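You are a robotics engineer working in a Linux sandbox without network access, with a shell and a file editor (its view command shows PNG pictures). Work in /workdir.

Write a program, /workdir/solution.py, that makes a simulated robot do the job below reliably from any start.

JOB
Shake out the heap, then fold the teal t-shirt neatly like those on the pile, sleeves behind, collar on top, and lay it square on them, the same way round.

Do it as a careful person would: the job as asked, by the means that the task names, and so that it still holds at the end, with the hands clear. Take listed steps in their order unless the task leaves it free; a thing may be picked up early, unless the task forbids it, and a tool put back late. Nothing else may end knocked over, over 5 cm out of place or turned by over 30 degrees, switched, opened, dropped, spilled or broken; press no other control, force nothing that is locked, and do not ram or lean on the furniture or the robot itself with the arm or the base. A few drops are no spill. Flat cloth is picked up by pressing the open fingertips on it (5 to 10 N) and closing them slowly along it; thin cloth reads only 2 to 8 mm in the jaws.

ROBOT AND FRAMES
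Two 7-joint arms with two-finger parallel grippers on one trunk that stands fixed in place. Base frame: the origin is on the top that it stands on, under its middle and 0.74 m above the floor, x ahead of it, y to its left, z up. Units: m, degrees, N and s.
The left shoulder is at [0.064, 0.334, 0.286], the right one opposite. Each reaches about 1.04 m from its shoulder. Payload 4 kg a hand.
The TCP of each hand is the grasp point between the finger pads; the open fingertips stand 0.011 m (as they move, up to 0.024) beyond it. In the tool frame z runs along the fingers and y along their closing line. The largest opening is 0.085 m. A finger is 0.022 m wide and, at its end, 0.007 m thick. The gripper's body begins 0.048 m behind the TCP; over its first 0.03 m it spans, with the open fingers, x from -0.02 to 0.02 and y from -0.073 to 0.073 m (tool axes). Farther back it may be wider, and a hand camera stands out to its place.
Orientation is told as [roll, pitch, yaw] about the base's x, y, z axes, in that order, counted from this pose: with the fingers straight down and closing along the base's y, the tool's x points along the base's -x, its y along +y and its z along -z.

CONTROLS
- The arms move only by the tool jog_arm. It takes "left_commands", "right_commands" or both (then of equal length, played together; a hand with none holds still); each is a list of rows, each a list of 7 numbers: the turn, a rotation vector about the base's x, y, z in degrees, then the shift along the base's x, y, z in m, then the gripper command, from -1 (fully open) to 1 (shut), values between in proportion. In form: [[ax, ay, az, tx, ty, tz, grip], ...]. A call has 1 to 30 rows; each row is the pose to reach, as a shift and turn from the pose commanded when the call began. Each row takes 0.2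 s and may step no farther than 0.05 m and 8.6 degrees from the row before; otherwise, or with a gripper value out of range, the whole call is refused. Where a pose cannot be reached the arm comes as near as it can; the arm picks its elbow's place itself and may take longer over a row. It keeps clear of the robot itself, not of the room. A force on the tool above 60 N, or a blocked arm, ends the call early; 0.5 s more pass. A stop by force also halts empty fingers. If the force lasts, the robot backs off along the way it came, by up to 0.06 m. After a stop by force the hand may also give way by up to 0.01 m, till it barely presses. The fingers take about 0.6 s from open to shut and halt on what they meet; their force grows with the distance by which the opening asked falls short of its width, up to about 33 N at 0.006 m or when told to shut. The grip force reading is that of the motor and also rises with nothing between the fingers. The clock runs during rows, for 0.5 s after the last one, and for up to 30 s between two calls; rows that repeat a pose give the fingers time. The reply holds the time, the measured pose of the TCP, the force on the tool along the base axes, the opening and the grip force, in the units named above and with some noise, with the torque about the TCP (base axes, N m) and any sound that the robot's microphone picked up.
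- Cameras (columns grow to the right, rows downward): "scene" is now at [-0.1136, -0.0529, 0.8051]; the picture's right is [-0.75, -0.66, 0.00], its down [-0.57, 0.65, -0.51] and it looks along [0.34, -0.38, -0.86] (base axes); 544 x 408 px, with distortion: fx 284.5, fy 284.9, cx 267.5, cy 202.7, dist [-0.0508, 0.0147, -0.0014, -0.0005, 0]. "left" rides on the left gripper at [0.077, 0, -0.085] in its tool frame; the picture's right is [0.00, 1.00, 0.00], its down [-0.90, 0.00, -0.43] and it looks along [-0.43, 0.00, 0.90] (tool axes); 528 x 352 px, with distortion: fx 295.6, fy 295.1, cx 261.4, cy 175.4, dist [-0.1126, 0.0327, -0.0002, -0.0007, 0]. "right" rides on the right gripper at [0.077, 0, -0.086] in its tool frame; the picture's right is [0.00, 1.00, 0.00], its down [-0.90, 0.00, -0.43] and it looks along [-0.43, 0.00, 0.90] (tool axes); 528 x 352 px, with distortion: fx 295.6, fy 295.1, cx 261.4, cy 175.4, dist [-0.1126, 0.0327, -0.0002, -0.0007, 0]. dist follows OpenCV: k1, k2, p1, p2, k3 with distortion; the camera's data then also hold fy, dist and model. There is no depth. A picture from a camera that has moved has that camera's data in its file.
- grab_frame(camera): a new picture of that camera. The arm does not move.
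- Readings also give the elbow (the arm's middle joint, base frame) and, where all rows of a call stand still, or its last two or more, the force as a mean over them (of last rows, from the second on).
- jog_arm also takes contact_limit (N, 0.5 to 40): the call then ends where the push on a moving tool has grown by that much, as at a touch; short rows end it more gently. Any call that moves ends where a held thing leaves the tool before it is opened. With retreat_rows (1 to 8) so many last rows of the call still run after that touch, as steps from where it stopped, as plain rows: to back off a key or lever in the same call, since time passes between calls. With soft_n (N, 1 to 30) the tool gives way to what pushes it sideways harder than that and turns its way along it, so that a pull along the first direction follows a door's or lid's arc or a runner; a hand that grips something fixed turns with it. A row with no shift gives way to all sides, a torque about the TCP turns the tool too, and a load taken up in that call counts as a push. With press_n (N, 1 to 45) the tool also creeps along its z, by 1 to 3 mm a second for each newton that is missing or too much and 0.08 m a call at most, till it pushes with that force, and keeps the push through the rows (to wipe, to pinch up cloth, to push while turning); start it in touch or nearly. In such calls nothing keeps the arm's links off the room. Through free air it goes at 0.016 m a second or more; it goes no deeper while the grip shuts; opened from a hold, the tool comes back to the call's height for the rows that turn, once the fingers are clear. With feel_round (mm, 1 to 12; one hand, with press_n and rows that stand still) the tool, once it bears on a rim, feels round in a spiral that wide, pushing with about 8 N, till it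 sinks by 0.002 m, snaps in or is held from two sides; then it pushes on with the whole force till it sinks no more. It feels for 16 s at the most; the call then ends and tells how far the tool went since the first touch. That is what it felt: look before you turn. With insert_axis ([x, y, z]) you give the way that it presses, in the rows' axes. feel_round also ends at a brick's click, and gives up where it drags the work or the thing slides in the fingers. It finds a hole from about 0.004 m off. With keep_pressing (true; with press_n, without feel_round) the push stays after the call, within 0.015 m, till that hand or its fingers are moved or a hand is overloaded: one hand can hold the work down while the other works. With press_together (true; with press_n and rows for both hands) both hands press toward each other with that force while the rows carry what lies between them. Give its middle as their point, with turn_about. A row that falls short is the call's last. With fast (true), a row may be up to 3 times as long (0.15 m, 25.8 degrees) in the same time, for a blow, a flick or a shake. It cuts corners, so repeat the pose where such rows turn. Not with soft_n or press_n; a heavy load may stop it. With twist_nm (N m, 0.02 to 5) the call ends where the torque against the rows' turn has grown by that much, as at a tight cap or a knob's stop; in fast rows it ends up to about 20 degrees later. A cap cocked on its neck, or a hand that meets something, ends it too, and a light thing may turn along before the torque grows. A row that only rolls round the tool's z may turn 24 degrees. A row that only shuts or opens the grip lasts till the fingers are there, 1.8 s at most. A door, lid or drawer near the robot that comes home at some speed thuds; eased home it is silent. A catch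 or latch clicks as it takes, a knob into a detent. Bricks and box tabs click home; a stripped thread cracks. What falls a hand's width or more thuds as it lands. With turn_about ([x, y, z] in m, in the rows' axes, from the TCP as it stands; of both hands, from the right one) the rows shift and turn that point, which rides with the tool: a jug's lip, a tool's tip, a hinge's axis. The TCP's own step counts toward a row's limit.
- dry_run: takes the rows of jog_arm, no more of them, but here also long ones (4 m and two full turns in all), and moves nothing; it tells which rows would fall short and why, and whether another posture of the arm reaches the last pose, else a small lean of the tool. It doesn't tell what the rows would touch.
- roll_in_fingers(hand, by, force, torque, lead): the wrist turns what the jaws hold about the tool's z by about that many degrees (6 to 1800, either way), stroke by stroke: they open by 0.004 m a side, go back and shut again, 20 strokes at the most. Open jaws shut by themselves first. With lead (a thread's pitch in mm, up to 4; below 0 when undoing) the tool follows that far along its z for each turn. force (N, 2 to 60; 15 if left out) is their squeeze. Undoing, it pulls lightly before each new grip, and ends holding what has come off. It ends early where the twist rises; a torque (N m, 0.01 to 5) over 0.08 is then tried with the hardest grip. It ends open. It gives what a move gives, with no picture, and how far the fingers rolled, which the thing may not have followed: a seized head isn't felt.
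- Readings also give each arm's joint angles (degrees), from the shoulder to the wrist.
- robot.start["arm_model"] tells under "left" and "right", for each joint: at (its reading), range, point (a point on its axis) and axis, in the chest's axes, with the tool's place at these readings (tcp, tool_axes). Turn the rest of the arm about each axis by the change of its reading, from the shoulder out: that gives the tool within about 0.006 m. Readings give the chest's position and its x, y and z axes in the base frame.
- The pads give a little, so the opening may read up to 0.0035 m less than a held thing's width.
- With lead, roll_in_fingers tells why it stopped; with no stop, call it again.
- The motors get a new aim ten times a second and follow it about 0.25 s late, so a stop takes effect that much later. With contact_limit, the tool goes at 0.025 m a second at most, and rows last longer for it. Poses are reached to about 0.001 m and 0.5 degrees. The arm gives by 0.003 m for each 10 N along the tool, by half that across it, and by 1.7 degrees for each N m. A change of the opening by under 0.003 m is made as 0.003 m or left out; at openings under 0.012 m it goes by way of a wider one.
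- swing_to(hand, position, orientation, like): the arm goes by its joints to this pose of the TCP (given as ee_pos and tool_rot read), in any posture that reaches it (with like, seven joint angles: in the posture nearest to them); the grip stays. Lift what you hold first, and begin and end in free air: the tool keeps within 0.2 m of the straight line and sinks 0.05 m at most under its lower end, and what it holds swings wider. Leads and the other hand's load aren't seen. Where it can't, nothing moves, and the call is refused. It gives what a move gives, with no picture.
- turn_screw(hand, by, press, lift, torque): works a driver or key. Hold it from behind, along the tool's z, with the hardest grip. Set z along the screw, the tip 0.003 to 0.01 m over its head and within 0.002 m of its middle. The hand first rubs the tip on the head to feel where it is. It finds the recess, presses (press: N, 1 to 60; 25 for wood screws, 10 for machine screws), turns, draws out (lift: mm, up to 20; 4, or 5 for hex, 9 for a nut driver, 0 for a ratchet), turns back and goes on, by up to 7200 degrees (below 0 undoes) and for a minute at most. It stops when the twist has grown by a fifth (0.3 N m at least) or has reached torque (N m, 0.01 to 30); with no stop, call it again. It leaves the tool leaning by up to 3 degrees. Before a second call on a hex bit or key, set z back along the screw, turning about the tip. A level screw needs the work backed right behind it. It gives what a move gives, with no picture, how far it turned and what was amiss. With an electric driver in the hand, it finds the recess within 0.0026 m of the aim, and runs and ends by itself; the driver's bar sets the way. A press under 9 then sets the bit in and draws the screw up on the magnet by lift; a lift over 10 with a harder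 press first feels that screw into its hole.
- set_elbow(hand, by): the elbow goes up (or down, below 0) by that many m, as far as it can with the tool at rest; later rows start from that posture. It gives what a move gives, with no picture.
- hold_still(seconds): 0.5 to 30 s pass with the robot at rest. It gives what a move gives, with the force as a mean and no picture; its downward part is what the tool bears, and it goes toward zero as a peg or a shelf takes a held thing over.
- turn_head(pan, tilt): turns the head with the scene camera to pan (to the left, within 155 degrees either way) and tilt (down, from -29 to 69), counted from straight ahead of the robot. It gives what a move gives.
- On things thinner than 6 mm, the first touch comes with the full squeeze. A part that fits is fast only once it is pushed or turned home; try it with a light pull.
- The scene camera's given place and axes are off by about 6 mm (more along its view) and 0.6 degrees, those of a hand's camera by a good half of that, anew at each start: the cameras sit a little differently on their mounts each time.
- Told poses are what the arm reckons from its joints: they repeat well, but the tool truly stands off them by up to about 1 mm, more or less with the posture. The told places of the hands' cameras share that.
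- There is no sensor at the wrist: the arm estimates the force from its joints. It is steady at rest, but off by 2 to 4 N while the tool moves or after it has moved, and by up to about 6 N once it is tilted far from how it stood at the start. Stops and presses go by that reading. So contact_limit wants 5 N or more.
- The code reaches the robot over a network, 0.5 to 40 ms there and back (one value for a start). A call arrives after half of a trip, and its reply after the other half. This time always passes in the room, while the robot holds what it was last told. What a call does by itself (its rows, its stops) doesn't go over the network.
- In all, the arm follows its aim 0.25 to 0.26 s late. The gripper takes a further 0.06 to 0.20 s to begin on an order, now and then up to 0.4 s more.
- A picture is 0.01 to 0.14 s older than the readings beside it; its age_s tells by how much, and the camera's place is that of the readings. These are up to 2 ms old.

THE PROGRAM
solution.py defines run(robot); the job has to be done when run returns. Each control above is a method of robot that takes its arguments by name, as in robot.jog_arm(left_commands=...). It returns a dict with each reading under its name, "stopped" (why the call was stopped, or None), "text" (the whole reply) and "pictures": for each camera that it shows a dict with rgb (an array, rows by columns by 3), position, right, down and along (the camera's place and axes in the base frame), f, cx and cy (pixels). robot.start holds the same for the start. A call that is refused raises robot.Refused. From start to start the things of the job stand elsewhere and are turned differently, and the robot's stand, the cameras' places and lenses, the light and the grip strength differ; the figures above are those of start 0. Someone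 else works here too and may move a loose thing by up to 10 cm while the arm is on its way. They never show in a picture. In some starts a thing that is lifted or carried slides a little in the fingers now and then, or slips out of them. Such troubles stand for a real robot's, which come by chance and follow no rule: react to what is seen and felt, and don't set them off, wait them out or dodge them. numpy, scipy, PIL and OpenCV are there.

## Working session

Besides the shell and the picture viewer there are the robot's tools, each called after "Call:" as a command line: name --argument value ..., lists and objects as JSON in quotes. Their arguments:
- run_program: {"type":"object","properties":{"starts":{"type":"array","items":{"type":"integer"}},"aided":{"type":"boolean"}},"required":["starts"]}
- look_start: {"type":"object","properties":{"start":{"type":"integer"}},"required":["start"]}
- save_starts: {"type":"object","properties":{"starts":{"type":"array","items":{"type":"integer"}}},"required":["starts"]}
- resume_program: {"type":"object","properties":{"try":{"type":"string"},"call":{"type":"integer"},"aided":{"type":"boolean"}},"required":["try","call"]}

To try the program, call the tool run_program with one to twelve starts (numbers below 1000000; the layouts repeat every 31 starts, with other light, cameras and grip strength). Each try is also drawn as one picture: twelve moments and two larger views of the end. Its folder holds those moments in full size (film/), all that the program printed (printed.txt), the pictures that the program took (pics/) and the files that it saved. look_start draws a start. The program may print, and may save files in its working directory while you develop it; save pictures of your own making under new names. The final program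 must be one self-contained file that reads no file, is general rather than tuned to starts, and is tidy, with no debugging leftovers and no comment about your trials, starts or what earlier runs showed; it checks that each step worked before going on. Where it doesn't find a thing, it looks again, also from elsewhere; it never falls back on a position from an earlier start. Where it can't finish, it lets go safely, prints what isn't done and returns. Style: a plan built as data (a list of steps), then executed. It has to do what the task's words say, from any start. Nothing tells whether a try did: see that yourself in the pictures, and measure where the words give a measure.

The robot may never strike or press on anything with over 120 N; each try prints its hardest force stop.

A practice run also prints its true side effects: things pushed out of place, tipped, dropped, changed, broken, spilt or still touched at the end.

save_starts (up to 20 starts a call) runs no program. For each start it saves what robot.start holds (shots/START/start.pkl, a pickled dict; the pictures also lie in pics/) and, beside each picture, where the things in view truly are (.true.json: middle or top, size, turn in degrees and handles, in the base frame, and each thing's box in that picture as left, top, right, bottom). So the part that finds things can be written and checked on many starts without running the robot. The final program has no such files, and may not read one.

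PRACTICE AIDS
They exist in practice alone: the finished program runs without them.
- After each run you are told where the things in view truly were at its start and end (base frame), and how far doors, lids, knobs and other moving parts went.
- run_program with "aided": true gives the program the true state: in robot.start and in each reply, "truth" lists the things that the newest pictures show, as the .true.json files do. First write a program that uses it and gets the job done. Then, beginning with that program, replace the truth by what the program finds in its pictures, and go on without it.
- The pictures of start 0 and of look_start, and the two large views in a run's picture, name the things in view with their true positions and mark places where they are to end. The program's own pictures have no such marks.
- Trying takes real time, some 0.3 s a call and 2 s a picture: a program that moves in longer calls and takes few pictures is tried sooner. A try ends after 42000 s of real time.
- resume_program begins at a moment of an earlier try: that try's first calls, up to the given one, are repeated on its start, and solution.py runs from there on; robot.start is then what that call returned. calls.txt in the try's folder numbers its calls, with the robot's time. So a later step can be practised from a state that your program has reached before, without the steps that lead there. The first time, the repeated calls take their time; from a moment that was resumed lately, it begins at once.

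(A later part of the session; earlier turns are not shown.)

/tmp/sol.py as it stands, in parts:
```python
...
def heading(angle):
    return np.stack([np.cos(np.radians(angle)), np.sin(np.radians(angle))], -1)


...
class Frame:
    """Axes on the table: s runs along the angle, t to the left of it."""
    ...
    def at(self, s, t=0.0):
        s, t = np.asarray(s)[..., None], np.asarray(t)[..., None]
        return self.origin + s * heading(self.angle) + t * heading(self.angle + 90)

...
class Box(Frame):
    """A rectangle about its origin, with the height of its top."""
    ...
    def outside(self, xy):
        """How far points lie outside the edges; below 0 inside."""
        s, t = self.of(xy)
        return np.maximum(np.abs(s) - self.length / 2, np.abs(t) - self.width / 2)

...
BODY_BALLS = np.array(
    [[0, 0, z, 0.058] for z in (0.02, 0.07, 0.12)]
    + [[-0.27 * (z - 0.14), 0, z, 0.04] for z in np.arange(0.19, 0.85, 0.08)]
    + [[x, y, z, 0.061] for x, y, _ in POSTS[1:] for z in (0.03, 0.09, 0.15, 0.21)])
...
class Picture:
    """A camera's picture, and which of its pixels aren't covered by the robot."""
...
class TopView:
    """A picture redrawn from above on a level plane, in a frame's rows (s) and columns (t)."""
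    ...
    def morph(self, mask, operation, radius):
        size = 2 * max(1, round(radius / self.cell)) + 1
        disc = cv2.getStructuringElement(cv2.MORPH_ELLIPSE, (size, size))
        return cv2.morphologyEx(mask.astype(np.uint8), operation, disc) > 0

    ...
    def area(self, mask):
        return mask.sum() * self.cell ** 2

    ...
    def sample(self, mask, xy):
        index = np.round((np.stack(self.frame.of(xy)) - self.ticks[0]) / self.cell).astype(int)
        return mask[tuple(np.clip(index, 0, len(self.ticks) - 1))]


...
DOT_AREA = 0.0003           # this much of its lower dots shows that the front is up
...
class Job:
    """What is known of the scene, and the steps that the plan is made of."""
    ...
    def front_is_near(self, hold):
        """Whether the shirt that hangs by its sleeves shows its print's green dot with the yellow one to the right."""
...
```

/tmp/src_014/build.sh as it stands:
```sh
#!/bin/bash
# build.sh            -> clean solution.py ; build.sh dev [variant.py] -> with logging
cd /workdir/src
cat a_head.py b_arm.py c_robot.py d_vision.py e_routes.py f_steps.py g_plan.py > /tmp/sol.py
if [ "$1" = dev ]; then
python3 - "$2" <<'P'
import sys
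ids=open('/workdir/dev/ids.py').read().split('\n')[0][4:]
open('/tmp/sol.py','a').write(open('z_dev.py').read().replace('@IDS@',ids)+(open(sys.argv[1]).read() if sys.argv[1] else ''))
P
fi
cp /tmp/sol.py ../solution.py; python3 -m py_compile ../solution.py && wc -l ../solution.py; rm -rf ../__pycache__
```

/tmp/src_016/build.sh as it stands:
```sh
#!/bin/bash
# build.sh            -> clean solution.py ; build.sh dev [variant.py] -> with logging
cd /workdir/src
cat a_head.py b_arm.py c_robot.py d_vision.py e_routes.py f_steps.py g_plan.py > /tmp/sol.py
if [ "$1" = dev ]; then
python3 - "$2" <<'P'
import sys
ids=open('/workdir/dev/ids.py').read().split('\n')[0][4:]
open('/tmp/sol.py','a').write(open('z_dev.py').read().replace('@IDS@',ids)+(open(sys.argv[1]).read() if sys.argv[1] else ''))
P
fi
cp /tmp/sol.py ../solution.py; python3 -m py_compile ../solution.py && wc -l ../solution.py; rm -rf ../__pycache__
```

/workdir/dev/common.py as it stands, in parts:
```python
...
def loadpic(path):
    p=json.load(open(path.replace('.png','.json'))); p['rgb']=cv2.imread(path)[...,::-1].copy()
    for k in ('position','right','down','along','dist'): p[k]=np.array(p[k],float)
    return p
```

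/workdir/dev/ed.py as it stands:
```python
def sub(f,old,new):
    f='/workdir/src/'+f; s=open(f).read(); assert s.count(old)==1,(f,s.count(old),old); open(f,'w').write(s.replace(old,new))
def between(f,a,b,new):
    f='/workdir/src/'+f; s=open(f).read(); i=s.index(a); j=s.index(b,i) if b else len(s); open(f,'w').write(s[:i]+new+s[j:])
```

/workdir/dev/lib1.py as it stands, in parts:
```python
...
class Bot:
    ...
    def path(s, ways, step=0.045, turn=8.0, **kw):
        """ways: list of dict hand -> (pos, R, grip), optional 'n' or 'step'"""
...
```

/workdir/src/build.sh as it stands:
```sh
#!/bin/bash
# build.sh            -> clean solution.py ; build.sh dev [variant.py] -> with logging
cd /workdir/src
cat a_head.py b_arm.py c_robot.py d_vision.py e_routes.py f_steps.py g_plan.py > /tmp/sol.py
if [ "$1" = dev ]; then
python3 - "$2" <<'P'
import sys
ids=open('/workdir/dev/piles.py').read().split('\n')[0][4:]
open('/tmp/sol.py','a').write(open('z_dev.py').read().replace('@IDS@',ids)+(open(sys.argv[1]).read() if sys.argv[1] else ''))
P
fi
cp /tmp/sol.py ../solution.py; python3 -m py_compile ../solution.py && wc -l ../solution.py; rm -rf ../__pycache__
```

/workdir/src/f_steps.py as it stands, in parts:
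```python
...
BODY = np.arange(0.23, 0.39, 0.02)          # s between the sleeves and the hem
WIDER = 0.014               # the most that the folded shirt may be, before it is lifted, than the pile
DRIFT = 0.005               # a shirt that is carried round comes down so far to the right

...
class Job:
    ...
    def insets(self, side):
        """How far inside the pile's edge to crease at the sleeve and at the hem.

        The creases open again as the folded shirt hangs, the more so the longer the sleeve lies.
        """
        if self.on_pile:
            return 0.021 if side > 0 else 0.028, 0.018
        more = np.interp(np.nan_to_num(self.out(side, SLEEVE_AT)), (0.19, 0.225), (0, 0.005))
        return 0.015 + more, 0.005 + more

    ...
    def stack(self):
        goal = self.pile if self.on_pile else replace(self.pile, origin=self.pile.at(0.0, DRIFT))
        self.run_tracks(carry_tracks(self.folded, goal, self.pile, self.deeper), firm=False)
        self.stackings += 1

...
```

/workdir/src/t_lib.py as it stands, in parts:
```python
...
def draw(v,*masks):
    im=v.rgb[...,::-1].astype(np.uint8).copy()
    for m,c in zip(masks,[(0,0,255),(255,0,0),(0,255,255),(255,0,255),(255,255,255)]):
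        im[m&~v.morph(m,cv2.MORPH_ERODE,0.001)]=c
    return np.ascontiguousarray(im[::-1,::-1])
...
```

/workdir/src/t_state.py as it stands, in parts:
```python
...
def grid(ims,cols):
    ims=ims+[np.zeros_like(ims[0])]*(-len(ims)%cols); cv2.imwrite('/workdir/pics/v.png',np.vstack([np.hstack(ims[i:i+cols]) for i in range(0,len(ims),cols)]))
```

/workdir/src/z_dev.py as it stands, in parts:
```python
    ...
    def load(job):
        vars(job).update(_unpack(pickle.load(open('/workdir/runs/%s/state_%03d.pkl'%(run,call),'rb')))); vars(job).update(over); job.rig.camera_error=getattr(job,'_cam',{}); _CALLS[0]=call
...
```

```bash
cd /workdir/src; ls ../runs/039_start738/pics | tr '\n' ' '; echo; for f in ../runs/03[78]_*/h*.pkl; do n=$(echo $f | sed 's/.*start\([0-9]*\).*/\1/'); echo -n "$n:L$((n%31)):$(basename $f) "; done; echo; cat t_state.py; sed -n 1,151p z_dev.py
```

```text
000_left.json 000_left.png 000_right.json 000_right.png 000_scene.json 000_scene.png 005_scene.json 005_scene.png 010_left.json 010_left.png 014_left.json 014_left.png 020_right.json 020_right.png 024_right.json 024_right.png 025_scene.json 025_scene.png 028_right.json 028_right.png 031_right.json 031_right.png 034_right.json 034_right.png 046_right.json 046_right.png 051_left.json 051_left.png 053_right.json 053_right.png 064_scene.json 064_scene.png 072_left.json 072_left.png 077_right.json 077_right.png 082_left.json 082_left.png 084_right.json 084_right.png 097_left.json 097_left.png 102_right.json 102_right.png 104_left.json 104_left.png 113_left.json 113_left.png 118_right.json 118_right.png 120_left.json 120_left.png 129_right.json 129_right.png 134_left.json 134_left.png 136_right.json 136_right.png 145_right.json 145_right.png 150_left.json 150_left.png 154_left.json 154_left.png 156_right.json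 156_right.png 167_right.json 167_right.png 
651:L0:h05.pkl 652:L1:h05.pkl 654:L3:h05.pkl 656:L5:h05.pkl 656:L5:h10.pkl 659:L8:h05.pkl 664:L13:h05.pkl 665:L14:h05.pkl 665:L14:h14.pkl 665:L14:h19.pkl 667:L16:h05.pkl 668:L17:h05.pkl 669:L18:h05.pkl 677:L26:h05.pkl 679:L28:h05.pkl 684:L2:h05.pkl 686:L4:h05.pkl 689:L7:h05.pkl 691:L9:h05.pkl 692:L10:h05.pkl 693:L11:h05.pkl 694:L12:h05.pkl 696:L14:h05.pkl 697:L15:h05.pkl 702:L20:h05.pkl 704:L22:h05.pkl 712:L30:h05.pkl 
"""helpers to load saved job states with the present source"""
import re,os
from t_lib import *
import dataclasses,t_lib
def _unpack(x):
    if isinstance(x,tuple) and x and isinstance(x[0],str) and x[0]=='DC':
        c=getattr(t_lib,x[1]); names={f.name for f in dataclasses.fields(c)}; return c(**{k:_unpack(x[2].get(k)) for k in names})
    if isinstance(x,tuple) and x and isinstance(x[0],str) and x[0]=='TV':
        p=Picture(x[1],BODY_BALLS[:1,:3],[0],False); p.clear=x[2].astype(np.float32); return TopView(p,_unpack(x[3]),x[4],x[5],x[6])
    if isinstance(x,dict): return {k:_unpack(v) for k,v in x.items()}
    if isinstance(x,list): return [_unpack(v) for v in x]
    return x
def state(run,step,n=0):
    d=glob.glob(f'/workdir/runs/{run}')[0]; T=open(d+'/log.txt').read(); ms=list(re.finditer(r'STEP %s after call (\d+)'%step,T))
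    if not ms: return None
    m=ms[n]; job=Job.__new__(Job); vars(job).update(_unpack(pickle.load(open(d+'/state_%03d.pkl'%int(m[1]),'rb'))))
    necks=re.findall(r'neck (\[.*?\])',T[:m.start()]); job.true_neck=np.array(json.loads(necks[-1])) if necks else None
    return job
def px(v,xy): return tuple(int(round((v.ticks[-1]-c)/v.cell)) for c in v.frame.of(xy)[::-1])
def grid(ims,cols):
    ims=ims+[np.zeros_like(ims[0])]*(-len(ims)%cols); cv2.imwrite('/workdir/pics/v.png',np.vstack([np.hstack(ims[i:i+cols]) for i in range(0,len(ims),cols)]))

# ================================================================ DEV
import time, traceback
_LOG=open('log.txt','w',buffering=1); _T0=time.time(); _JOB=[None]; _N=[0]; _STEP=['']; _CALLS=[0]; _RESUME=[None]
def _r(x):
    if isinstance(x,np.ndarray): return np.round(x,3).tolist()
    if isinstance(x,(float,np.floating)): return round(float(x),3)
    return x
def log(*a):
    t=_JOB[0].rig.state['time_s'] if _JOB[0] else 0
    print('%6.1f %5.0f'%(t,time.time()-_T0),*[_r(x) for x in a],file=_LOG)
def _hands(rig):
    return ' '.join('%s w%.4f g%.0f z%.3f F%s'%(h[0],rig.state[h+'_width'],rig.state[h+'_gripper_force'],rig.state[h+'_ee_pos'][2],rig.state[h+'_contact_force']) for h in HANDS)
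_call=Rig.call
def _call2(self,name,**a):
    try: out=_call(self,name,**a)
    except Trouble as e: log('   REFUSED',name,a.get('hand'),_r(np.array(a.get('position',0))),str(e)[:260]); raise
    _CALLS[0]+=1
    if out.get('stopped'): log('   STOP',name,out['stopped'][:120])
    for l in out.get('text','').split('\n'):
        if name!='set_elbow' and 'out of reach' in l or 'sound' in l or 'heard' in l or 'short' in l: log('   NOTE',l[:200])
    if name=='set_elbow' or name=='swing_to' and self.elbow_drift(a['hand'])>0.03: log('  ',name,a['hand'],self.elbow_drift(a['hand']),self.state[a['hand']+'_joint angles'])
    if name=='jog_arm':
        for h in HANDS:
            e=norm(Arm(h,self.pose(h)).elbow-self.state[h+'_elbow'])
            if e>0.13 and h+'_commands' in a: log('   elbow off',h,e,'twist',round(float(Arm(h,self.pose(h)).twist)),self.state[h+'_joint angles'])
    if name=='grab_frame' and self.state.get(a['camera']+'_ee_pos',[0,0,1])[2]>0.22:
        for t in out.get('truth') or []:
            if t['name']=='teal t-shirt': log('   truth own',t['own_corners'],'neck',t['neck'],'top',t['top_z'],'open',t['lies_open'],*(['corners',t['corners']] if _STEP[0] in ('size','top','check','return') else []))
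    return out
Rig.call=_call2
def _after(cls,name,f):
    g=getattr(cls,name)
    def w(self,*a,**k):
        out=g(self,*a,**k); f(self,out,*a,**k); return out
    setattr(cls,name,w)
_after(Rig,'work_fingers',lambda s,o,h,g,*a,**k:len(g)>1 and log('   regrip',_hands(s)))
_after(Rig,'pinch',lambda s,o,*a,**k:log('   pinched',_hands(s)))
_after(Job,'stretch',lambda s,o,*a:log('   taut',o[4],_hands(s.rig)))
_after(Job,'measure_pile',lambda s,o,*a:log('   pile',s.pile.origin,s.pile.angle,s.pile.length,s.pile.width,s.pile.top))
_fb=fit_box
def fit_box(*a):
    f=_fb(*a); log('   box',f.origin,f.angle,f.length,f.width,'sticks',f.outside(a[0]).max()); return f
_after(Job,'front_is_up',lambda s,o,*a:log('   front up',o))
def _fin(job,o,hold):
    _N[0]+=1; pickle.dump((dict(job.rig.state['pictures']['scene']),hold,[job.rig.pose(h) for h in HANDS]),open('h%02d.pkl'%_N[0],'wb')); log('   front near',o,hold)
_after(Job,'front_is_near',_fin)
_after(Job,'route_on',lambda s,o,*a:o.cost>3 and log('   on',o.cost))
_after(Rig,'feel_height',lambda s,o,*a:log('   felt',o))
_app=Rig.approach
def _app2(self,route):
    log('   route %.1f'%route.cost,*['%s at %s yaw %.0f lean %.0f/%.0f'%(h[0],_r(p[1,:2]),p[1,3],norm(p[1,4:]),norm(p[:,4:]).max()) for h,p in route.poses.items()])
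    if _JOB[0] is not None and getattr(_JOB[0],'_view',None) is not None:
        v,name=_JOB[0]._view; im=cv2.imread(name)
        if im is not None:
            for h,p in route.poses.items():
                def px(xy): return tuple(int(round((v.ticks[-1]-c)/v.cell)) for c in v.frame.of(xy)[::-1])
                d=0.022*heading(p[1,3]+90); cv2.line(im,px(p[1,:2]-d),px(p[1,:2]+d),(0,0,255) if h=='left' else (255,0,255),1)
                cv2.circle(im,px(p[1,:2]),2,(0,0,255),-1)
            cv2.imwrite(name,im)
    return _app(self,route)
Rig.approach=_app2
def _saved(job,out,*a,**k):
    v=out[0]; _N[0]+=1; name='v%02d_%s.png'%(_N[0],_STEP[0].replace(' ',''))
    im=v.rgb[...,::-1].astype(np.uint8).copy(); im[~v.clear]//=2
    if job.pile is not None: im[(np.abs(job.pile.outside(v.xy))<0.001)&(np.indices(im.shape[:2]).sum(0)%6<2)]=(0,255,255)
    cv2.imwrite(name,im[::-1,::-1]); job._view=(v,name); log('   look',name,out[1],'eye',v.picture.position)
_after(Job,'look',_saved)
def _widths(job,*a,**k):
    s,t=job.flat.of(job.outline)
    log('   outline s',s.min(),s.max(),' '.join('%.2f:%.0f/%.0f'%(st,-1000*job.out(-1,st),1000*job.out(1,st)) for st in (0.03,0.06,0.12,0.18,0.24,0.3,0.36,0.4)))
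_after(Job,'fold_side',_widths); _after(Job,'measure_flat',_widths); _after(Job,'align_strip',_widths); _after(Job,'calibrate',lambda j,o:log('   cameras',{h:_r(e) for h,e in j.rig.camera_error.items()})); _after(TopView,'shift_from',lambda v,o,*a:log('   shifted',*o)); _after(Job,'trim',_widths)
_after(Job,'shift_under',lambda s,o,*a:log('   shift',a[0],o))
import pickle,dataclasses
def _pack(x):
    if dataclasses.is_dataclass(x): return ('DC',type(x).__name__,{k:_pack(v) for k,v in vars(x).items()})
    if isinstance(x,TopView): return ('TV',dict(x.picture.data,position=x.picture.position),x.picture.clear>0,_pack(x.frame),x.height,-x.ticks[0],x.cell)
    if isinstance(x,dict): return {k:_pack(v) for k,v in x.items()}
    if isinstance(x,list): return [_pack(v) for v in x]
    return x
def _unpack(x):
    if isinstance(x,tuple) and x and isinstance(x[0],str) and x[0]=='DC':
        c=globals()[x[1]]; names={f.name for f in dataclasses.fields(c)}; return c(**{k:_unpack(v) for k,v in x[2].items() if k in names})
    if isinstance(x,tuple) and x and isinstance(x[0],str) and x[0]=='TV':
        p=Picture(x[1],BODY_BALLS[:1,:3],[0],False); p.clear=x[2].astype(np.float32); return TopView(p,_unpack(x[3]),x[4],x[5],x[6])
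    if isinstance(x,dict): return {k:_unpack(v) for k,v in x.items()}
    if isinstance(x,list): return [_unpack(v) for v in x]
    return x
def _dump(job,name):
    pickle.dump(_pack({k:v for k,v in dict(vars(job),_cam=job.rig.camera_error).items() if k not in ('rig','_view')}),open(name,'wb'))
def resume(run,call,step,**over):
    def load(job):
        vars(job).update(_unpack(pickle.load(open('/workdir/runs/%s/state_%03d.pkl'%(run,call),'rb')))); vars(job).update(over); job.rig.camera_error=getattr(job,'_cam',{}); _CALLS[0]=call
    _RESUME[0]=(load,step)
def _trace(rig,tag):
    out=rig.robot.grab_frame(camera='scene'); _CALLS[0]+=1; _N[0]+=1
    cv2.imwrite('s%02d_%s.png'%(_N[0],tag),np.array(out['pictures']['scene']['rgb'])[...,::-1])
    t=[t for t in out.get('truth') or [] if t['name']=='teal t-shirt']
    log('   trace',tag,*[(h[0],_r(rig.pose(h)[:3]),_r(rig.pose(h)[3:].round())) for h in HANDS],*[(k,t[0][k]) for k in ('centre','neck','corners') if t])
class _Over(Exception): pass
_CAP=[1e9]; _END=[None,False]
for _s in PLAN:
    def _mk(st):
        def act(job,*a):
            _JOB[0]=job
            if _RESUME[0]:
                if _RESUME[0][1]!=st.name: return None
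                _RESUME[0][0](job); _RESUME[0]=None
            if job.rig.state['time_s']>_CAP[0] and st.name not in ('check','return','clear'): raise _Over()
            if _END[0]==st.name and _END[1]: raise _Over()
            if st.name=='check': _END[1]=True
            _STEP[0]=st.name; log('STEP',st.name,'after call',_CALLS[0]); _dump(job,'state_%03d.pkl'%_CALLS[0])
            try: return getattr(job,name)(*a)
            except Trouble as e: log('TROUBLE',e,'->',e.then,_hands(job.rig)); raise
            except _Over: raise
            except Exception: log(traceback.format_exc()); raise
        name=st.action.__name__; return act
    _s.action=_mk(_s); _s.needed=(lambda need,name:lambda job:_RESUME[0][1]==name if _RESUME[0] else need(job))(_s.needed,_s.name)
_IDS=@IDS@
def which(robot):
    t=[t for t in robot.start.get('truth') or [] if 'folded' in t['name']]
    if not t: return -1
    return min(_IDS,key=lambda s:np.abs(np.array(_IDS[s])-t[0]['centre'][:2]).sum())
_run=run
def run(robot):
    if 'variant' in globals(): variant(which(robot))
    try: _run(robot)
    except _Over: log('TIME CAP')
    log('END')
def _aim(job,*a,**k):
    log('   lays',{k:(_r(v.frame.origin),_r(v.frame.angle),v.forward,_r(v.run),_r(v.cost)) for k,v in dict(job.flat_lays,near=job.shaken_lays[True],far=job.shaken_lays[False]).items() if v},'place',job.place.origin)
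_after(Job,'find',_aim)
def _close(job,*a,**k):
    rig,pile=job.rig,job.pile
    if not hasattr(rig.robot,'dry_run'): return
    opts=[(float(Arm(h,p).strain(pile))+abs(w)/60+abs(l-30)/10,h,p) for h in HANDS for w in (0,30,-30,60,-60) for l in (30,15,0)
          for p in [np.r_[pile.at(0.09)+(0.05+l/300)*heading(pile.angle+w),0.15+(30-l)/500,pile.angle+w,l*heading(pile.angle+w)]]]
    c,h,p=min(opts,key=lambda o:o[0])
    if rig.travel({h:p,other_hand(h):rig.rests(other_hand(h))[2]}):
        cv2.imwrite('close%02d.png'%_N[0],rig.picture(h).rgb[...,::-1].astype(np.uint8))
        q=p.copy(); q[2]+=0.1; rig.swing(h,q)
_cs=Job.check_stack; _FORCE=[0,'unstack']
def _cs2(job):
    try: _cs(job)
    finally:
        with suppress(Trouble):
            v,p=job.view,job.pile; top,mis=v.locate(job.pile_view,p)
            log('   RESULT',tuple(round(float(x),3) for x in (p.outside(v.outline(job.folded_in(v,p.origin))).max(),*p.of(top.origin),wrap(top.angle-p.angle),mis)))
        if _CLOSE[0]: _close(job)
    if _FORCE[0]: _FORCE[0]-=1; raise Trouble('forced',_FORCE[1])
Job.check_stack=_cs2; _CLOSE=[True]
```

```bash
cd /workdir/src; cat > ../dev/fn2.py <<'E'
from t_state import *
class R: pass
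S=[]
for f in sorted(glob.glob('../runs/03[78]_*/h*.pkl')+glob.glob('../runs/04*_*/h*.pkl')):
    d,hold,poses=pickle.load(open(f,'rb')); S.append((f[17:24],d,hold))
try: S+=pickle.load(open('../dev/extra_h.pkl','rb'))
except Exception: pass
ims=[]
for n,d,hold in S:
    P=Picture(d,BODY_BALLS[:,:3],BODY_BALLS[:,3],False)
    j=R(); j.rig=R(); j.rig.picture=lambda c:P
    r=Job.front_is_near(j,hold)
    v=TopView(P,Box(hold[:2],hold[3],0.08,0.24),hold[2]-0.035,half=0.18)
    im=draw(v); cv2.putText(im,'%s %d'%(n,r),(2,12),0,0.45,(0,0,255),1); ims.append(im)
    print(n,r,hold.round(3))
grid(ims,7)
E
PYTHONPATH=.:../dev:$PYTHONPATH python3 ../dev/fn2.py; grep -h "front up\|front near" ../runs/03[78]_*/log.txt | cut -c1-40 | head -70 | tr '\n' ';'; grep -l . ../runs/0[23]*_start*/log.txt | awk -F'start|/log' '{if($2%31==25)print}' | tail -3
```

```text
651/h05 False [ 0.399 -0.088  0.35  57.448  0.405]
652/h05 True [ 0.421 -0.048  0.352 41.559  0.425]
654/h05 True [3.4200e-01 8.0000e-03 3.5300e-01 5.3483e+01 4.2200e-01]
656/h05 True [  0.502   0.148   0.349 -30.44    0.435]
656/h10 False [  0.503   0.149   0.433 -30.168   0.425]
659/h05 True [3.9200e-01 1.7000e-02 3.5300e-01 5.7853e+01 4.2400e-01]
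664/h05 True [ 0.366  0.068  0.352 60.847  0.426]
665/h05 True [  0.424   0.089   0.35  -41.184   0.436]
665/h14 False [  0.424   0.089   0.433 -41.43    0.406]
665/h19 False [  0.424   0.089   0.431 -41.543   0.503]
667/h05 True [ 3.6500e-01 -1.0000e-03  3.5200e-01  4.6412e+01  4.0900e-01]
668/h05 True [  0.444   0.129   0.351 -23.771   0.341]
669/h05 True [ 3.9000e-01 -3.3000e-02  3.5300e-01  4.2502e+01  4.1100e-01]
677/h05 True [ 3.9000e-01 -4.6000e-02  3.5500e-01  5.2568e+01  4.5700e-01]
679/h05 False [ 3.5800e-01 -5.2000e-02  3.5500e-01 -6.1657e+01  4.1700e-01]
684/h05 True [ 0.434 -0.072  0.352 41.459  0.415]
686/h05 True [ 3.7900e-01 -2.4000e-02  3.5400e-01  5.1428e+01  4.2300e-01]
689/h05 True [ 0.38   0.077  0.351 55.423  0.419]
691/h05 True [  0.376   0.132   0.352 -36.099   0.432]
692/h05 True [  0.393   0.128   0.351 -29.531   0.431]
693/h05 True [ 0.355 -0.052  0.355 44.985  0.413]
694/h05 True [  0.45    0.151   0.35  -28.255   0.432]
696/h05 True [  0.448   0.07    0.352 -32.066   0.439]
697/h05 False [ 0.49  -0.117  0.348 36.407  0.433]
702/h05 True [  0.389   0.138   0.354 -30.961   0.421]
704/h05 True [  0.489   0.153   0.351 -33.116   0.436]
712/h05 False [ 4.0700e-01 -3.0000e-03  3.5000e-01 -3.5133e+01  4.7800e-01]
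 162.1   883    front near False [0.399,; 178.3  1082    front up False; 167.1   696    front near True [0.421, ; 184.6   884    front up False; 179.8   937    front near False [0.342,; 189.0  1114    front up False; 148.1   747    front near True [0.502, ; 164.6   944    front up False; 244.6  1903    front near False [0.503,; 261.3  2014    front up False; 165.1  1104    front near False [0.392,; 189.4  1313    front up False; 161.9  1106    front near True [0.366, ; 179.3  1296    front up False; 173.9   822    front near True [0.424, ; 193.0  1004    front up False; 501.3  3299    front near False [0.424,; 517.1  3355    front up False; 605.3  3656    front near False [0.424,; 158.8   730    front near True [0.365, ; 176.0   927    front up False; 214.4  1137    front up False; 147.6   747    front near True [0.444, ; 160.5   960    front up True; 211.6  1501    front up True; 173.8  1167    front near False [0.39, ; 191.3  1390    front up False; 182.9   901    front near True [0.39, -; 199.4  1082    front up False; 166.1  1101    front near False [0.358,; 180.3  1373    front up False; 164.0   461    front near True [0.434, ; 182.4   594    front up False; 165.7   725    front near True [0.379, ; 182.9   856    front up False; 154.6   677    front near True [0.38, 0; 166.3   774    front up False; 152.8   739    front near True [0.376, ; 171.2   874    front up False; 144.2   643    front near True [0.393, ; 154.0   757    front up False; 178.6   770    front near True [0.355, ; 196.5   906    front up False; 145.7   631    front near True [0.45, 0; 163.6   749    front up False; 177.0   652    front near True [0.448, ; 191.8   762    front up False; 152.7   623    front near False [0.49, ; 167.6   731    front up False; 152.1   746    front near True [0.389, ; 171.3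   880    front up False; 153.2   747    front near True [0.489, ; 170.5   879    front up False; 158.6   639    front near False [0.407,; 174.6   744    front up False;../runs/023_start242/log.txt
../runs/033_start552/log.txt
../runs/035_start614/log.txt
```

View /workdir/pics/v.png

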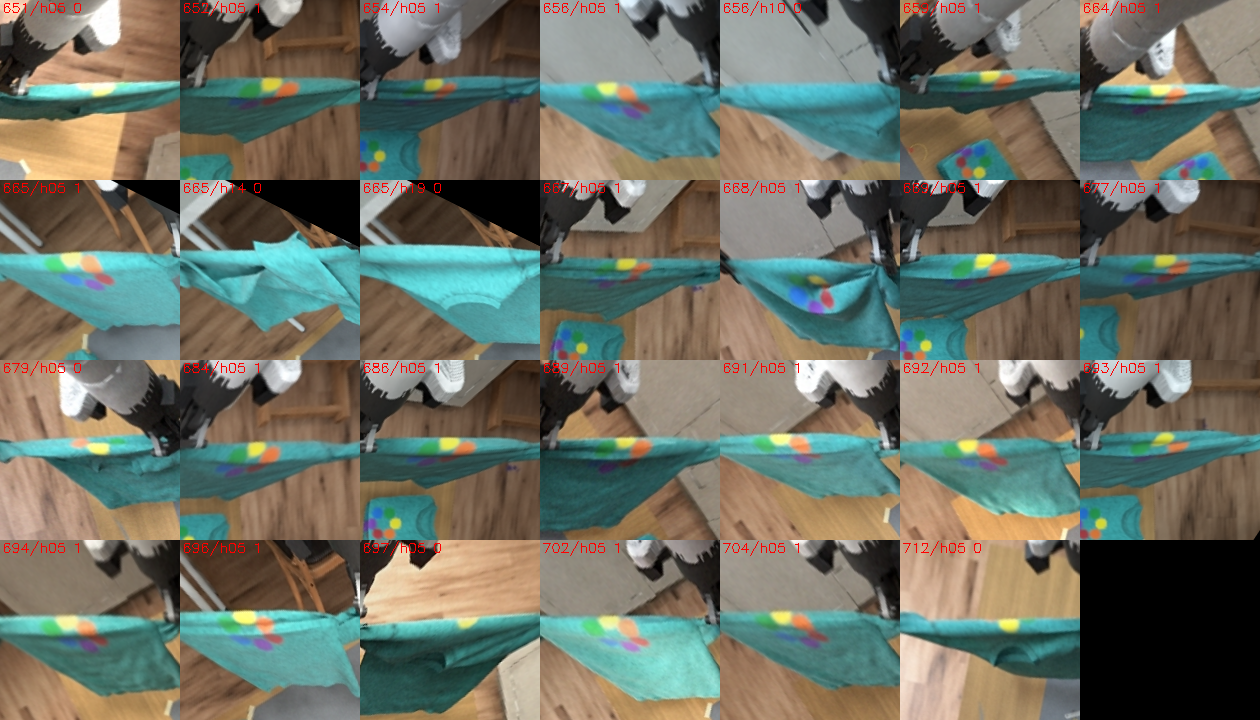

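```bash
cd /workdir/src; grep -h "lays\|taut\|front" ../runs/035_start614/log.txt | cut -c1-330|head; cat > /tmp/x.py <<'E'
from t_state import *
d=loadpic('../runs/039_start738/pics/064_scene.png')
P=Picture(d,BODY_BALLS[:,:3],BODY_BALLS[:,3],False)
v=TopView(P,Frame(np.array([.42,.1]),0.0),0.316,half=0.3,cell=0.001); im=draw(v)
im[::100]=255; im[:,::100]=255
grid([im],1)
E
PYTHONPATH=.:../dev:$PYTHONPATH python3 /tmp/x.py
```

```text
  85.9   302    lays {True: ([0.074, 0.013], 12.485, True, 0.43, 23.243), False: ([0.561, 0.315], -137.515, False, 0.43, 23.695), 'shaken': ([0.267, 0.182], -17.515, True, 0.29, 7.413)} place [0.485, -0.229]
 152.7   796    taut 0.433 l w0.0048 g35 z0.354 F[0.2, -3.4, -0.6] r w0.0037 g35 z0.353 F[-0.5, 4.1, -2.0]
 177.9   992    front up True
 212.5  1350    taut 0.309 l w0.0027 g34 z0.474 F[1.3, -3.8, 0.4] r w0.0031 g4 z0.474 F[-0.5, 5.0, -0.2]
```

View /workdir/pics/v.png

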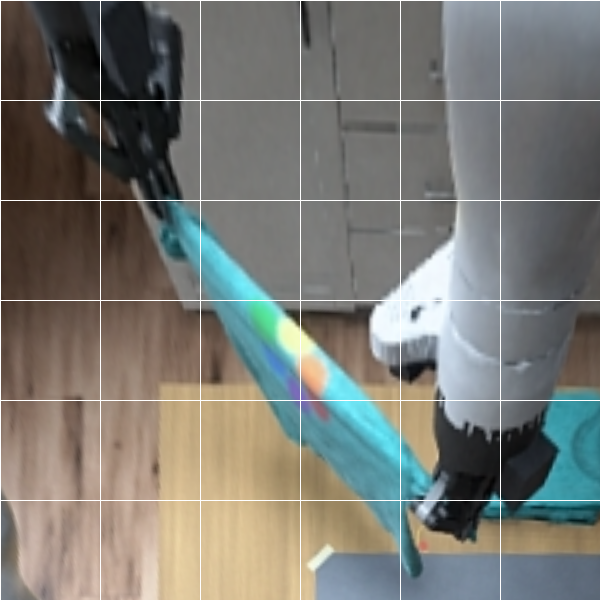

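```bash
cd /workdir/src; cat > /tmp/x.py <<'E'
from t_state import *
class R: pass
d=loadpic('../runs/039_start738/pics/064_scene.png')
P=Picture(d,BODY_BALLS[:,:3],BODY_BALLS[:,3],False)
j=R(); j.rig=R(); j.rig.picture=lambda c:P
for h in ([.345,.09,.352,-49.5,.43],[.355,.08,.352,-49.5,.43],[.365,.07,.352,-49.5,.43],[.335,.10,.352,-49.5,.43]):
    print(h,Job.front_is_near(j,np.array(h)))
v=TopView(P,Frame(np.array([.42,.1]),0.0),0.316,half=0.3,cell=0.001)
for n,(c,r) in dict(green=(263,320),yellow=(295,337),orange=(312,372),teal=(230,265),blue=(278,362),purple=(299,393),red=(318,408)).items():
    print(n,v.rgb[::-1,::-1][r,c].round(),v.green_over_red[::-1,::-1][r,c].round(2),v.green_over_blue[::-1,::-1][r,c].round(2))
pickle.dump([('738',d,np.array([.355,.08,.352,-49.5,.43]))],open('../dev/extra_h.pkl','wb'))
E
PYTHONPATH=.:../dev:$PYTHONPATH python3 /tmp/x.py; grep -h "lays" ../runs/03[78]_*/log.txt | cut -c1-400 | sed 's/.*near/near/' | head -30
```

```text
[0.345, 0.09, 0.352, -49.5, 0.43] False
[0.355, 0.08, 0.352, -49.5, 0.43] False
[0.365, 0.07, 0.352, -49.5, 0.43] False
[0.335, 0.1, 0.352, -49.5, 0.43] False
green [ 86. 217. 146.] 0.89 0.38
yellow [245. 253. 194.] 0.03 0.26
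orange [248. 198. 149.] -0.22 0.28
teal [118. 218. 234.] 0.59 -0.07
blue [ 78. 133. 191.] 0.51 -0.35
purple [121. 108. 183.] -0.1 -0.5
red [142. 104. 115.] -0.28 -0.1
near': ([0.469, 0.023], -121.863, False, 0.29, 17.429), 'far': ([0.221, -0.147], 28.137, True, 0.29, 7.601)} place [0.36, -0.47]
near': ([0.519, 0.039], -137.802, False, 0.29, 7.652), 'far': ([0.24, 0.138], -67.802, True, 0.29, 12.835)} place [0.356, -0.109]
near': ([0.419, 0.114], -126.035, False, 0.29, 12.544), 'far': ([0.144, -0.23], 43.965, True, 0.29, 18.266)} place [0.318, -0.059]
near': ([0.616, 0.084], 149.908, False, 0.29, 5.722), 'far': ([0.236, -0.056], 9.908, True, 0.29, 8.971)} place [0.596, -0.236]
near': ([0.461, 0.127], -121.519, False, 0.29, 6.713), 'far': ([0.304, 0.211], -61.519, True, 0.29, 9.835)} place [0.472, -0.233]
near': ([0.431, 0.181], -119.055, False, 0.29, 5.179), 'far': ([0.195, -0.023], 20.945, True, 0.29, 9.594)} place [0.578, -0.236]
near': ([0.523, 0.004], 138.493, False, 0.29, 7.412), 'far': ([0.327, 0.189], -71.507, True, 0.29, 10.239)} place [0.473, 0.385]
near': ([0.454, 0.093], -133.165, False, 0.29, 15.101), 'far': ([0.226, 0.097], -63.165, True, 0.29, 16.237)} place [0.37, -0.095]
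near': ([0.564, 0.077], 156.163, False, 0.29, 6.55), 'far': ([0.305, 0.094], -3.837, True, 0.29, 9.663)} place [0.503, -0.24]
near': ([0.485, 0.056], -136.932, False, 0.29, 13.902), 'far': ([0.217, 0.079], -56.932, True, 0.29, 15.505)} place [0.381, -0.096]
near': ([0.469, 0.055], -127.644, False, 0.29, 9.234), 'far': ([0.234, 0.11], -67.644, True, 0.29, 15.582)} place [0.347, -0.103]
near': ([0.42, -0.165], 118.391, False, 0.29, 19.992), 'far': ([0.201, -0.051], 8.391, True, 0.29, 8.518)} place [0.387, -0.443]
near': ([0.53, 0.014], -138.264, False, 0.29, 13.895), 'far': ([0.205, 0.018], -48.264, True, 0.29, 19.888)} place [0.38, -0.147]
near': ([0.459, 0.079], -128.33, False, 0.29, 12.813), 'far': ([0.235, 0.052], -58.33, True, 0.29, 16.759)} place [0.398, -0.128]
near': ([0.456, 0.184], -124.691, False, 0.29, 8.478), 'far': ([0.253, 0.206], -24.691, True, 0.29, 9.923)} place [0.475, -0.236]
near': ([0.482, 0.058], 144.496, False, 0.29, 6.529), 'far': ([0.278, 0.129], -55.504, True, 0.29, 10.363)} place [0.45, -0.219]
near': ([0.508, 0.066], 151.027, False, 0.29, 8.607), 'far': ([0.245, 0.181], -18.973, True, 0.29, 9.503)} place [0.453, -0.235]
near': ([0.448, 0.039], -135.128, False, 0.29, 9.402), 'far': ([0.236, 0.082], -65.128, True, 0.29, 15.765)} place [0.32, -0.144]
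near': ([0.568, 0.092], 152.225, False, 0.29, 7.184), 'far': ([0.206, 0.118], -27.775, True, 0.29, 8.667)} place [0.519, -0.21]
near': ([0.559, 0.002], 147.996, False, 0.29, 6.951), 'far': ([0.305, 0.171], -62.004, True, 0.29, 9.909)} place [0.472, 0.385]
near': ([0.597, -0.04], -143.393, False, 0.29, 5.867), 'far': ([0.287, -0.147], 56.607, True, 0.29, 9.033)} place [0.371, -0.346]
near': ([0.499, 0.071], 148.949, False, 0.29, 7.038), 'far': ([0.283, 0.158], -61.051, True, 0.29, 9.365)} place [0.424, -0.225]
near': ([0.6, 0.083], 147.555, False, 0.29, 10.692), 'far': ([0.237, 0.237], -32.445, True, 0.29, 9.045)} place [0.459, -0.218]
near': ([0.515, -0.076], 145.374, False, 0.29, 12.131), 'far': ([0.216, 0.134], -24.626, True, 0.29, 9.024)} place [0.333, -0.431]
```

```bash
cd /workdir/src; cat > ../dev/fn3.py <<'E'
from t_state import *
S=[]
for f in sorted(glob.glob('../runs/03[78]_*/h*.pkl')):
    d,hold,poses=pickle.load(open(f,'rb')); S.append((f[17:24],d,hold))
S+=pickle.load(open('../dev/extra_h.pkl','rb'))
NO={'651/h05','656/h10','665/h14','665/h19','679/h05','697/h05','712/h05'}
def old(view,ridge):
    yellowish = (view.green_over_blue > 0.25) & (ridge.outside(view.xy) < 0)
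    green = view.morph(yellowish & (view.green_over_red > 0.35), cv2.MORPH_OPEN, 0.002)
    to_the_right = view.xy[green] + 0.025 * heading(ridge.angle - 90)
    return view.area(view.sample(yellowish & (view.green_over_red < 0.2), to_the_right))
def mk(a,b,c):
  def new(view,ridge):
    inside=ridge.outside(view.xy) < 0
    cool=view.green_over_red>c
    yellower=view.green_over_blue-np.median(view.green_over_blue[inside&cool]) if (inside&cool).any() else view.green_over_blue
    green = view.morph(inside & cool & (yellower > a), cv2.MORPH_OPEN, 0.002)
    to_the_right = view.xy[green] + 0.025 * heading(ridge.angle - 90)
    return view.area(view.sample((yellower>b) & (view.green_over_red < 0.2), to_the_right))
  return new
F={'old':old,**{str(p):mk(*p) for p in [(0.25,0.12,0.35),(0.2,0.1,0.35),(0.3,0.12,0.35),(0.25,0.05,0.35),(0.25,0.12,0.45)]}}
rng=np.random.default_rng(0); bad={k:{} for k in F}
for n,d,hold in S:
    for i in range(16):
        g=np.exp(rng.uniform(-.3,.25)+rng.uniform(-.08,.08,3)) if i else 1
        P=Picture(dict(d,rgb=np.clip(np.array(d['rgb'])*g,0,255)),BODY_BALLS[:,:3],BODY_BALLS[:,3],False)
        ridge=Box(hold[:2],hold[3],0.08,0.24); v=TopView(P,ridge,hold[2]-0.035,half=0.15)
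        for k,f in F.items():
            if (f(v,ridge)>DOT_AREA/4)==(n in NO): bad[k][n]=bad[k].get(n,0)+(1 if i else 100)
for k in F: print(k,bad[k])
E
PYTHONPATH=.:../dev:$PYTHONPATH python3 ../dev/fn3.py
```

```text
old {'665/h05': 4, '702/h05': 1, '738': 108}
(0.25, 0.12, 0.35) {'738': 1}
(0.2, 0.1, 0.35) {'738': 1}
(0.3, 0.12, 0.35) {'693/h05': 1, '738': 1}
(0.25, 0.05, 0.35) {}
(0.25, 0.12, 0.45) {'693/h05': 1, '738': 1}
```

```bash
cd /workdir/src; cat > /tmp/e.py <<'E'
import sys; sys.path.insert(0,'../dev')
from ed import sub
f='f_steps.py'
sub(f,'''        yellowish = (view.green_over_blue > 0.25) & (ridge.outside(view.xy) < 0)
        green = view.morph(yellowish & (view.green_over_red > 0.35), cv2.MORPH_OPEN, 0.002)
''','''        cool = (view.green_over_red > 0.35) & (ridge.outside(view.xy) < 0)
        yellower = view.green_over_blue - np.median(view.green_over_blue[cool] if cool.any() else 0)
        green = view.morph(cool & (yellower > 0.25), cv2.MORPH_OPEN, 0.002)
''')
sub(f,'''view.sample(yellowish & (view.green_over_red < 0.2), to_the_right)''','''view.sample((yellower > 0.06) & (view.green_over_red < 0.2), to_the_right)''')
sub(f,'return 0.021 if side > 0 else 0.028, 0.018','return 0.017 if side > 0 else 0.023, 0.01')
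sub(f,'return 0.015 + more, 0.005 + more','return 0.016 + more, more - 0.002')
sub(f,'WIDER = 0.014 ','WIDER = 0.018 ')
sub(f,'DRIFT = 0.005               # a shirt that is carried round comes down so far to the right','DRIFT = 0.004, 0.005        # a shirt that is carried round comes down so far back and to the right')
sub(f,'self.pile.at(0.0, DRIFT)','self.pile.at(*DRIFT)')
E
python3 /tmp/e.py; diff ../old/ctx21/f_steps.py f_steps.py; PYTHONPATH=.:../dev:$PYTHONPATH python3 ../dev/clean.py '039_*'; cat ../dev/ends.py
```

```text
12,13c12,13
< WIDER = 0.014               # the most that the folded shirt may be, before it is lifted, than the pile
< DRIFT = 0.005               # a shirt that is carried round comes down so far to the right
---
> WIDER = 0.018               # the most that the folded shirt may be, before it is lifted, than the pile
> DRIFT = 0.004, 0.005        # a shirt that is carried round comes down so far back and to the right
157,158c157,159
<         yellowish = (view.green_over_blue > 0.25) & (ridge.outside(view.xy) < 0)
<         green = view.morph(yellowish & (view.green_over_red > 0.35), cv2.MORPH_OPEN, 0.002)
---
>         cool = (view.green_over_red > 0.35) & (ridge.outside(view.xy) < 0)
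>         yellower = view.green_over_blue - np.median(view.green_over_blue[cool] if cool.any() else 0)
>         green = view.morph(cool & (yellower > 0.25), cv2.MORPH_OPEN, 0.002)
160c161
<         return view.area(view.sample(yellowish & (view.green_over_red < 0.2), to_the_right)) > DOT_AREA / 4
---
>         return view.area(view.sample((yellower > 0.06) & (view.green_over_red < 0.2), to_the_right)) > DOT_AREA / 4
443c444
<             return 0.021 if side > 0 else 0.028, 0.018
---
>             return 0.017 if side > 0 else 0.023, 0.01
445c446
<         return 0.015 + more, 0.005 + more
---
>         return 0.016 + more, more - 0.002
528c529
<         goal = self.pile if self.on_pile else replace(self.pile, origin=self.pile.at(0.0, DRIFT))
---
>         goal = self.pile if self.on_pile else replace(self.pile, origin=self.pile.at(*DRIFT))
713 L 0 size 230 x 193  beyond pile: fold  16 collar -14 left  -0 right   5  out of own side  6  4 turn 0.0
716 L 3 size 229 x 179  beyond pile: fold   2 collar  -2 left   0 right -10  out of own side  1  3 turn -0.5
718 L 5 size 238 x 199  beyond pile: fold  16 collar  -3 left  16 right  -7  out of own side  6  6 turn 2.5
719 L 6 size 242 x 179  beyond pile: fold   9 collar   5 left  -4 right  -1  out of own side  1  6 turn 3.5
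729 L16 size 248 x 208  beyond pile: fold  13 collar   4 left   3 right  17  out of own side  4 13 turn -1.5
732 L19 size 239 x 178  beyond pile: fold  17 collar  -2 left  -4 right  -7  out of own side  7  3 turn -3.0
734 L21 size 232 x 186  beyond pile: fold   5 collar  -6 left  -1 right   6  out of own side  6  3 turn 2.5
736 L23 size 229 x 200  beyond pile: fold   7 collar  -2 left  11 right   1  out of own side 11  8 turn 2.5
737 L24 size 229 x 193  beyond pile: fold   1 collar  -1 left   1 right   3  out of own side  2  3 turn 0.0
738 L25 size 229 x 213  beyond pile: fold  -1 collar   1 left  22 right   1  out of own side  8  8 turn 0.5
740 L27 size 241 x 187  beyond pile: fold  20 collar  -4 left   0 right  -2  out of own side  7  5 turn -1.5
742 L29 size 221 x 183  beyond pile: fold  17 collar -16 left   7 right -11  out of own side  2  4 turn 4.5
"""table folds: size before the carry, edges after it (against the measured pile)"""
from t_state import *
from t_state import _unpack
G={}
for d in sorted(sum([glob.glob('/workdir/runs/'+g) for g in sys.argv[1:]],[])):
    r=os.path.basename(d); lay=int(r.split('start')[1])%31
    try:
        T=open(d+'/log.txt').read()
        m=re.search(r'STEP check.*?STEP \S+ after call (\d+)',T,re.S)
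        a=state(r,'stack'); b=Job.__new__(Job); vars(b).update(_unpack(pickle.load(open(d+'/state_%03d.pkl'%int(m[1]),'rb'))))
        v=b.view; s,t=b.pile.of(v.outline(b.folded_in(v,b.pile.origin))); res=eval(re.search(r'RESULT (.*)',T)[1])
    except Exception as e: continue
    kind='B' if a.on_pile else 'D' if lay==14 else 'F' if wrap(a.pile.angle-a.folded.angle)<0 else 'K'
    H=T[:T.index('STEP stack')]; H=H[H.rindex('STEP half'):]; w=re.search(r'pinched l w(\S+) .*? r w(\S+)',H); strip=float(re.search(r'outline s \S+ (\S+)',H)[1])
    pr=a.view.locate(a.pile_view,a.folded)[0]
    row=1000*np.array([a.pile.length,a.pile.width,strip,float(w[1]),float(w[2]),a.folded.length,a.folded.of(pr.origin)[0]+a.folded.length/2,s.min(),s.max(),res[1]-s.min(),t[s>0].max(),t[s>0].min(),t[s<-0.07].max(),t[s<-0.07].min(),res[2],res[3]/1000]); G.setdefault(kind,[]).append(row)
    print(kind,r.replace('start',''),'L%2d'%lay,'pile %3.0f %3.0f strip %3.0f w %3.1f %3.1f len %3.0f pr %3.0f | s %4.0f %3.0f pr %3.0f sh %3.0f %4.0f fold %3.0f %4.0f aside %3.0f turn %2.0f'%tuple(row))
np.set_printoptions(linewidth=200,suppress=True)
for k,v in G.items(): print(k+'~',len(v),np.median(v,0).round(),'\n'+k+'~ sd',np.std(v,0).round())
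```

```bash
cd /workdir/src; cat v17.py; ./build.sh dev v17.py; time (OMP_NUM_THREADS=1 OPENBLAS_NUM_THREADS=1 PYTHONPATH=.:../dev:$PYTHONPATH python3 t_mock.py 14 3 2>&1 | tail -8 | cut -c1-200); PYTHONPATH=.:../dev:$PYTHONPATH python3 ../dev/fn2.py | cut -d' ' -f1,2 | tr '\n' ' '
```

```text
_CAP[0]=1000
2070 ../solution.py
14 t 364.8 routes 0.0 4.7 4.3 10.8 3.6 7.2 9.8
3 t 363.1 routes 0.0 10.2 4.0 0.2 0.5 15.1 11.5
651/h05 False 652/h05 True 654/h05 True 656/h05 True 656/h10 False 659/h05 True 664/h05 True 665/h05 True 665/h14 False 665/h19 False 667/h05 True 668/h05 True 669/h05 True 677/h05 True 679/h05 False 684/h05 True 686/h05 True 689/h05 True 691/h05 True 692/h05 True 693/h05 True 694/h05 True 696/h05 True 697/h05 False 702/h05 True 704/h05 True 712/h05 False 738 True 
real	0m42.871s
user	1m9.666s
sys	0m1.682s
```

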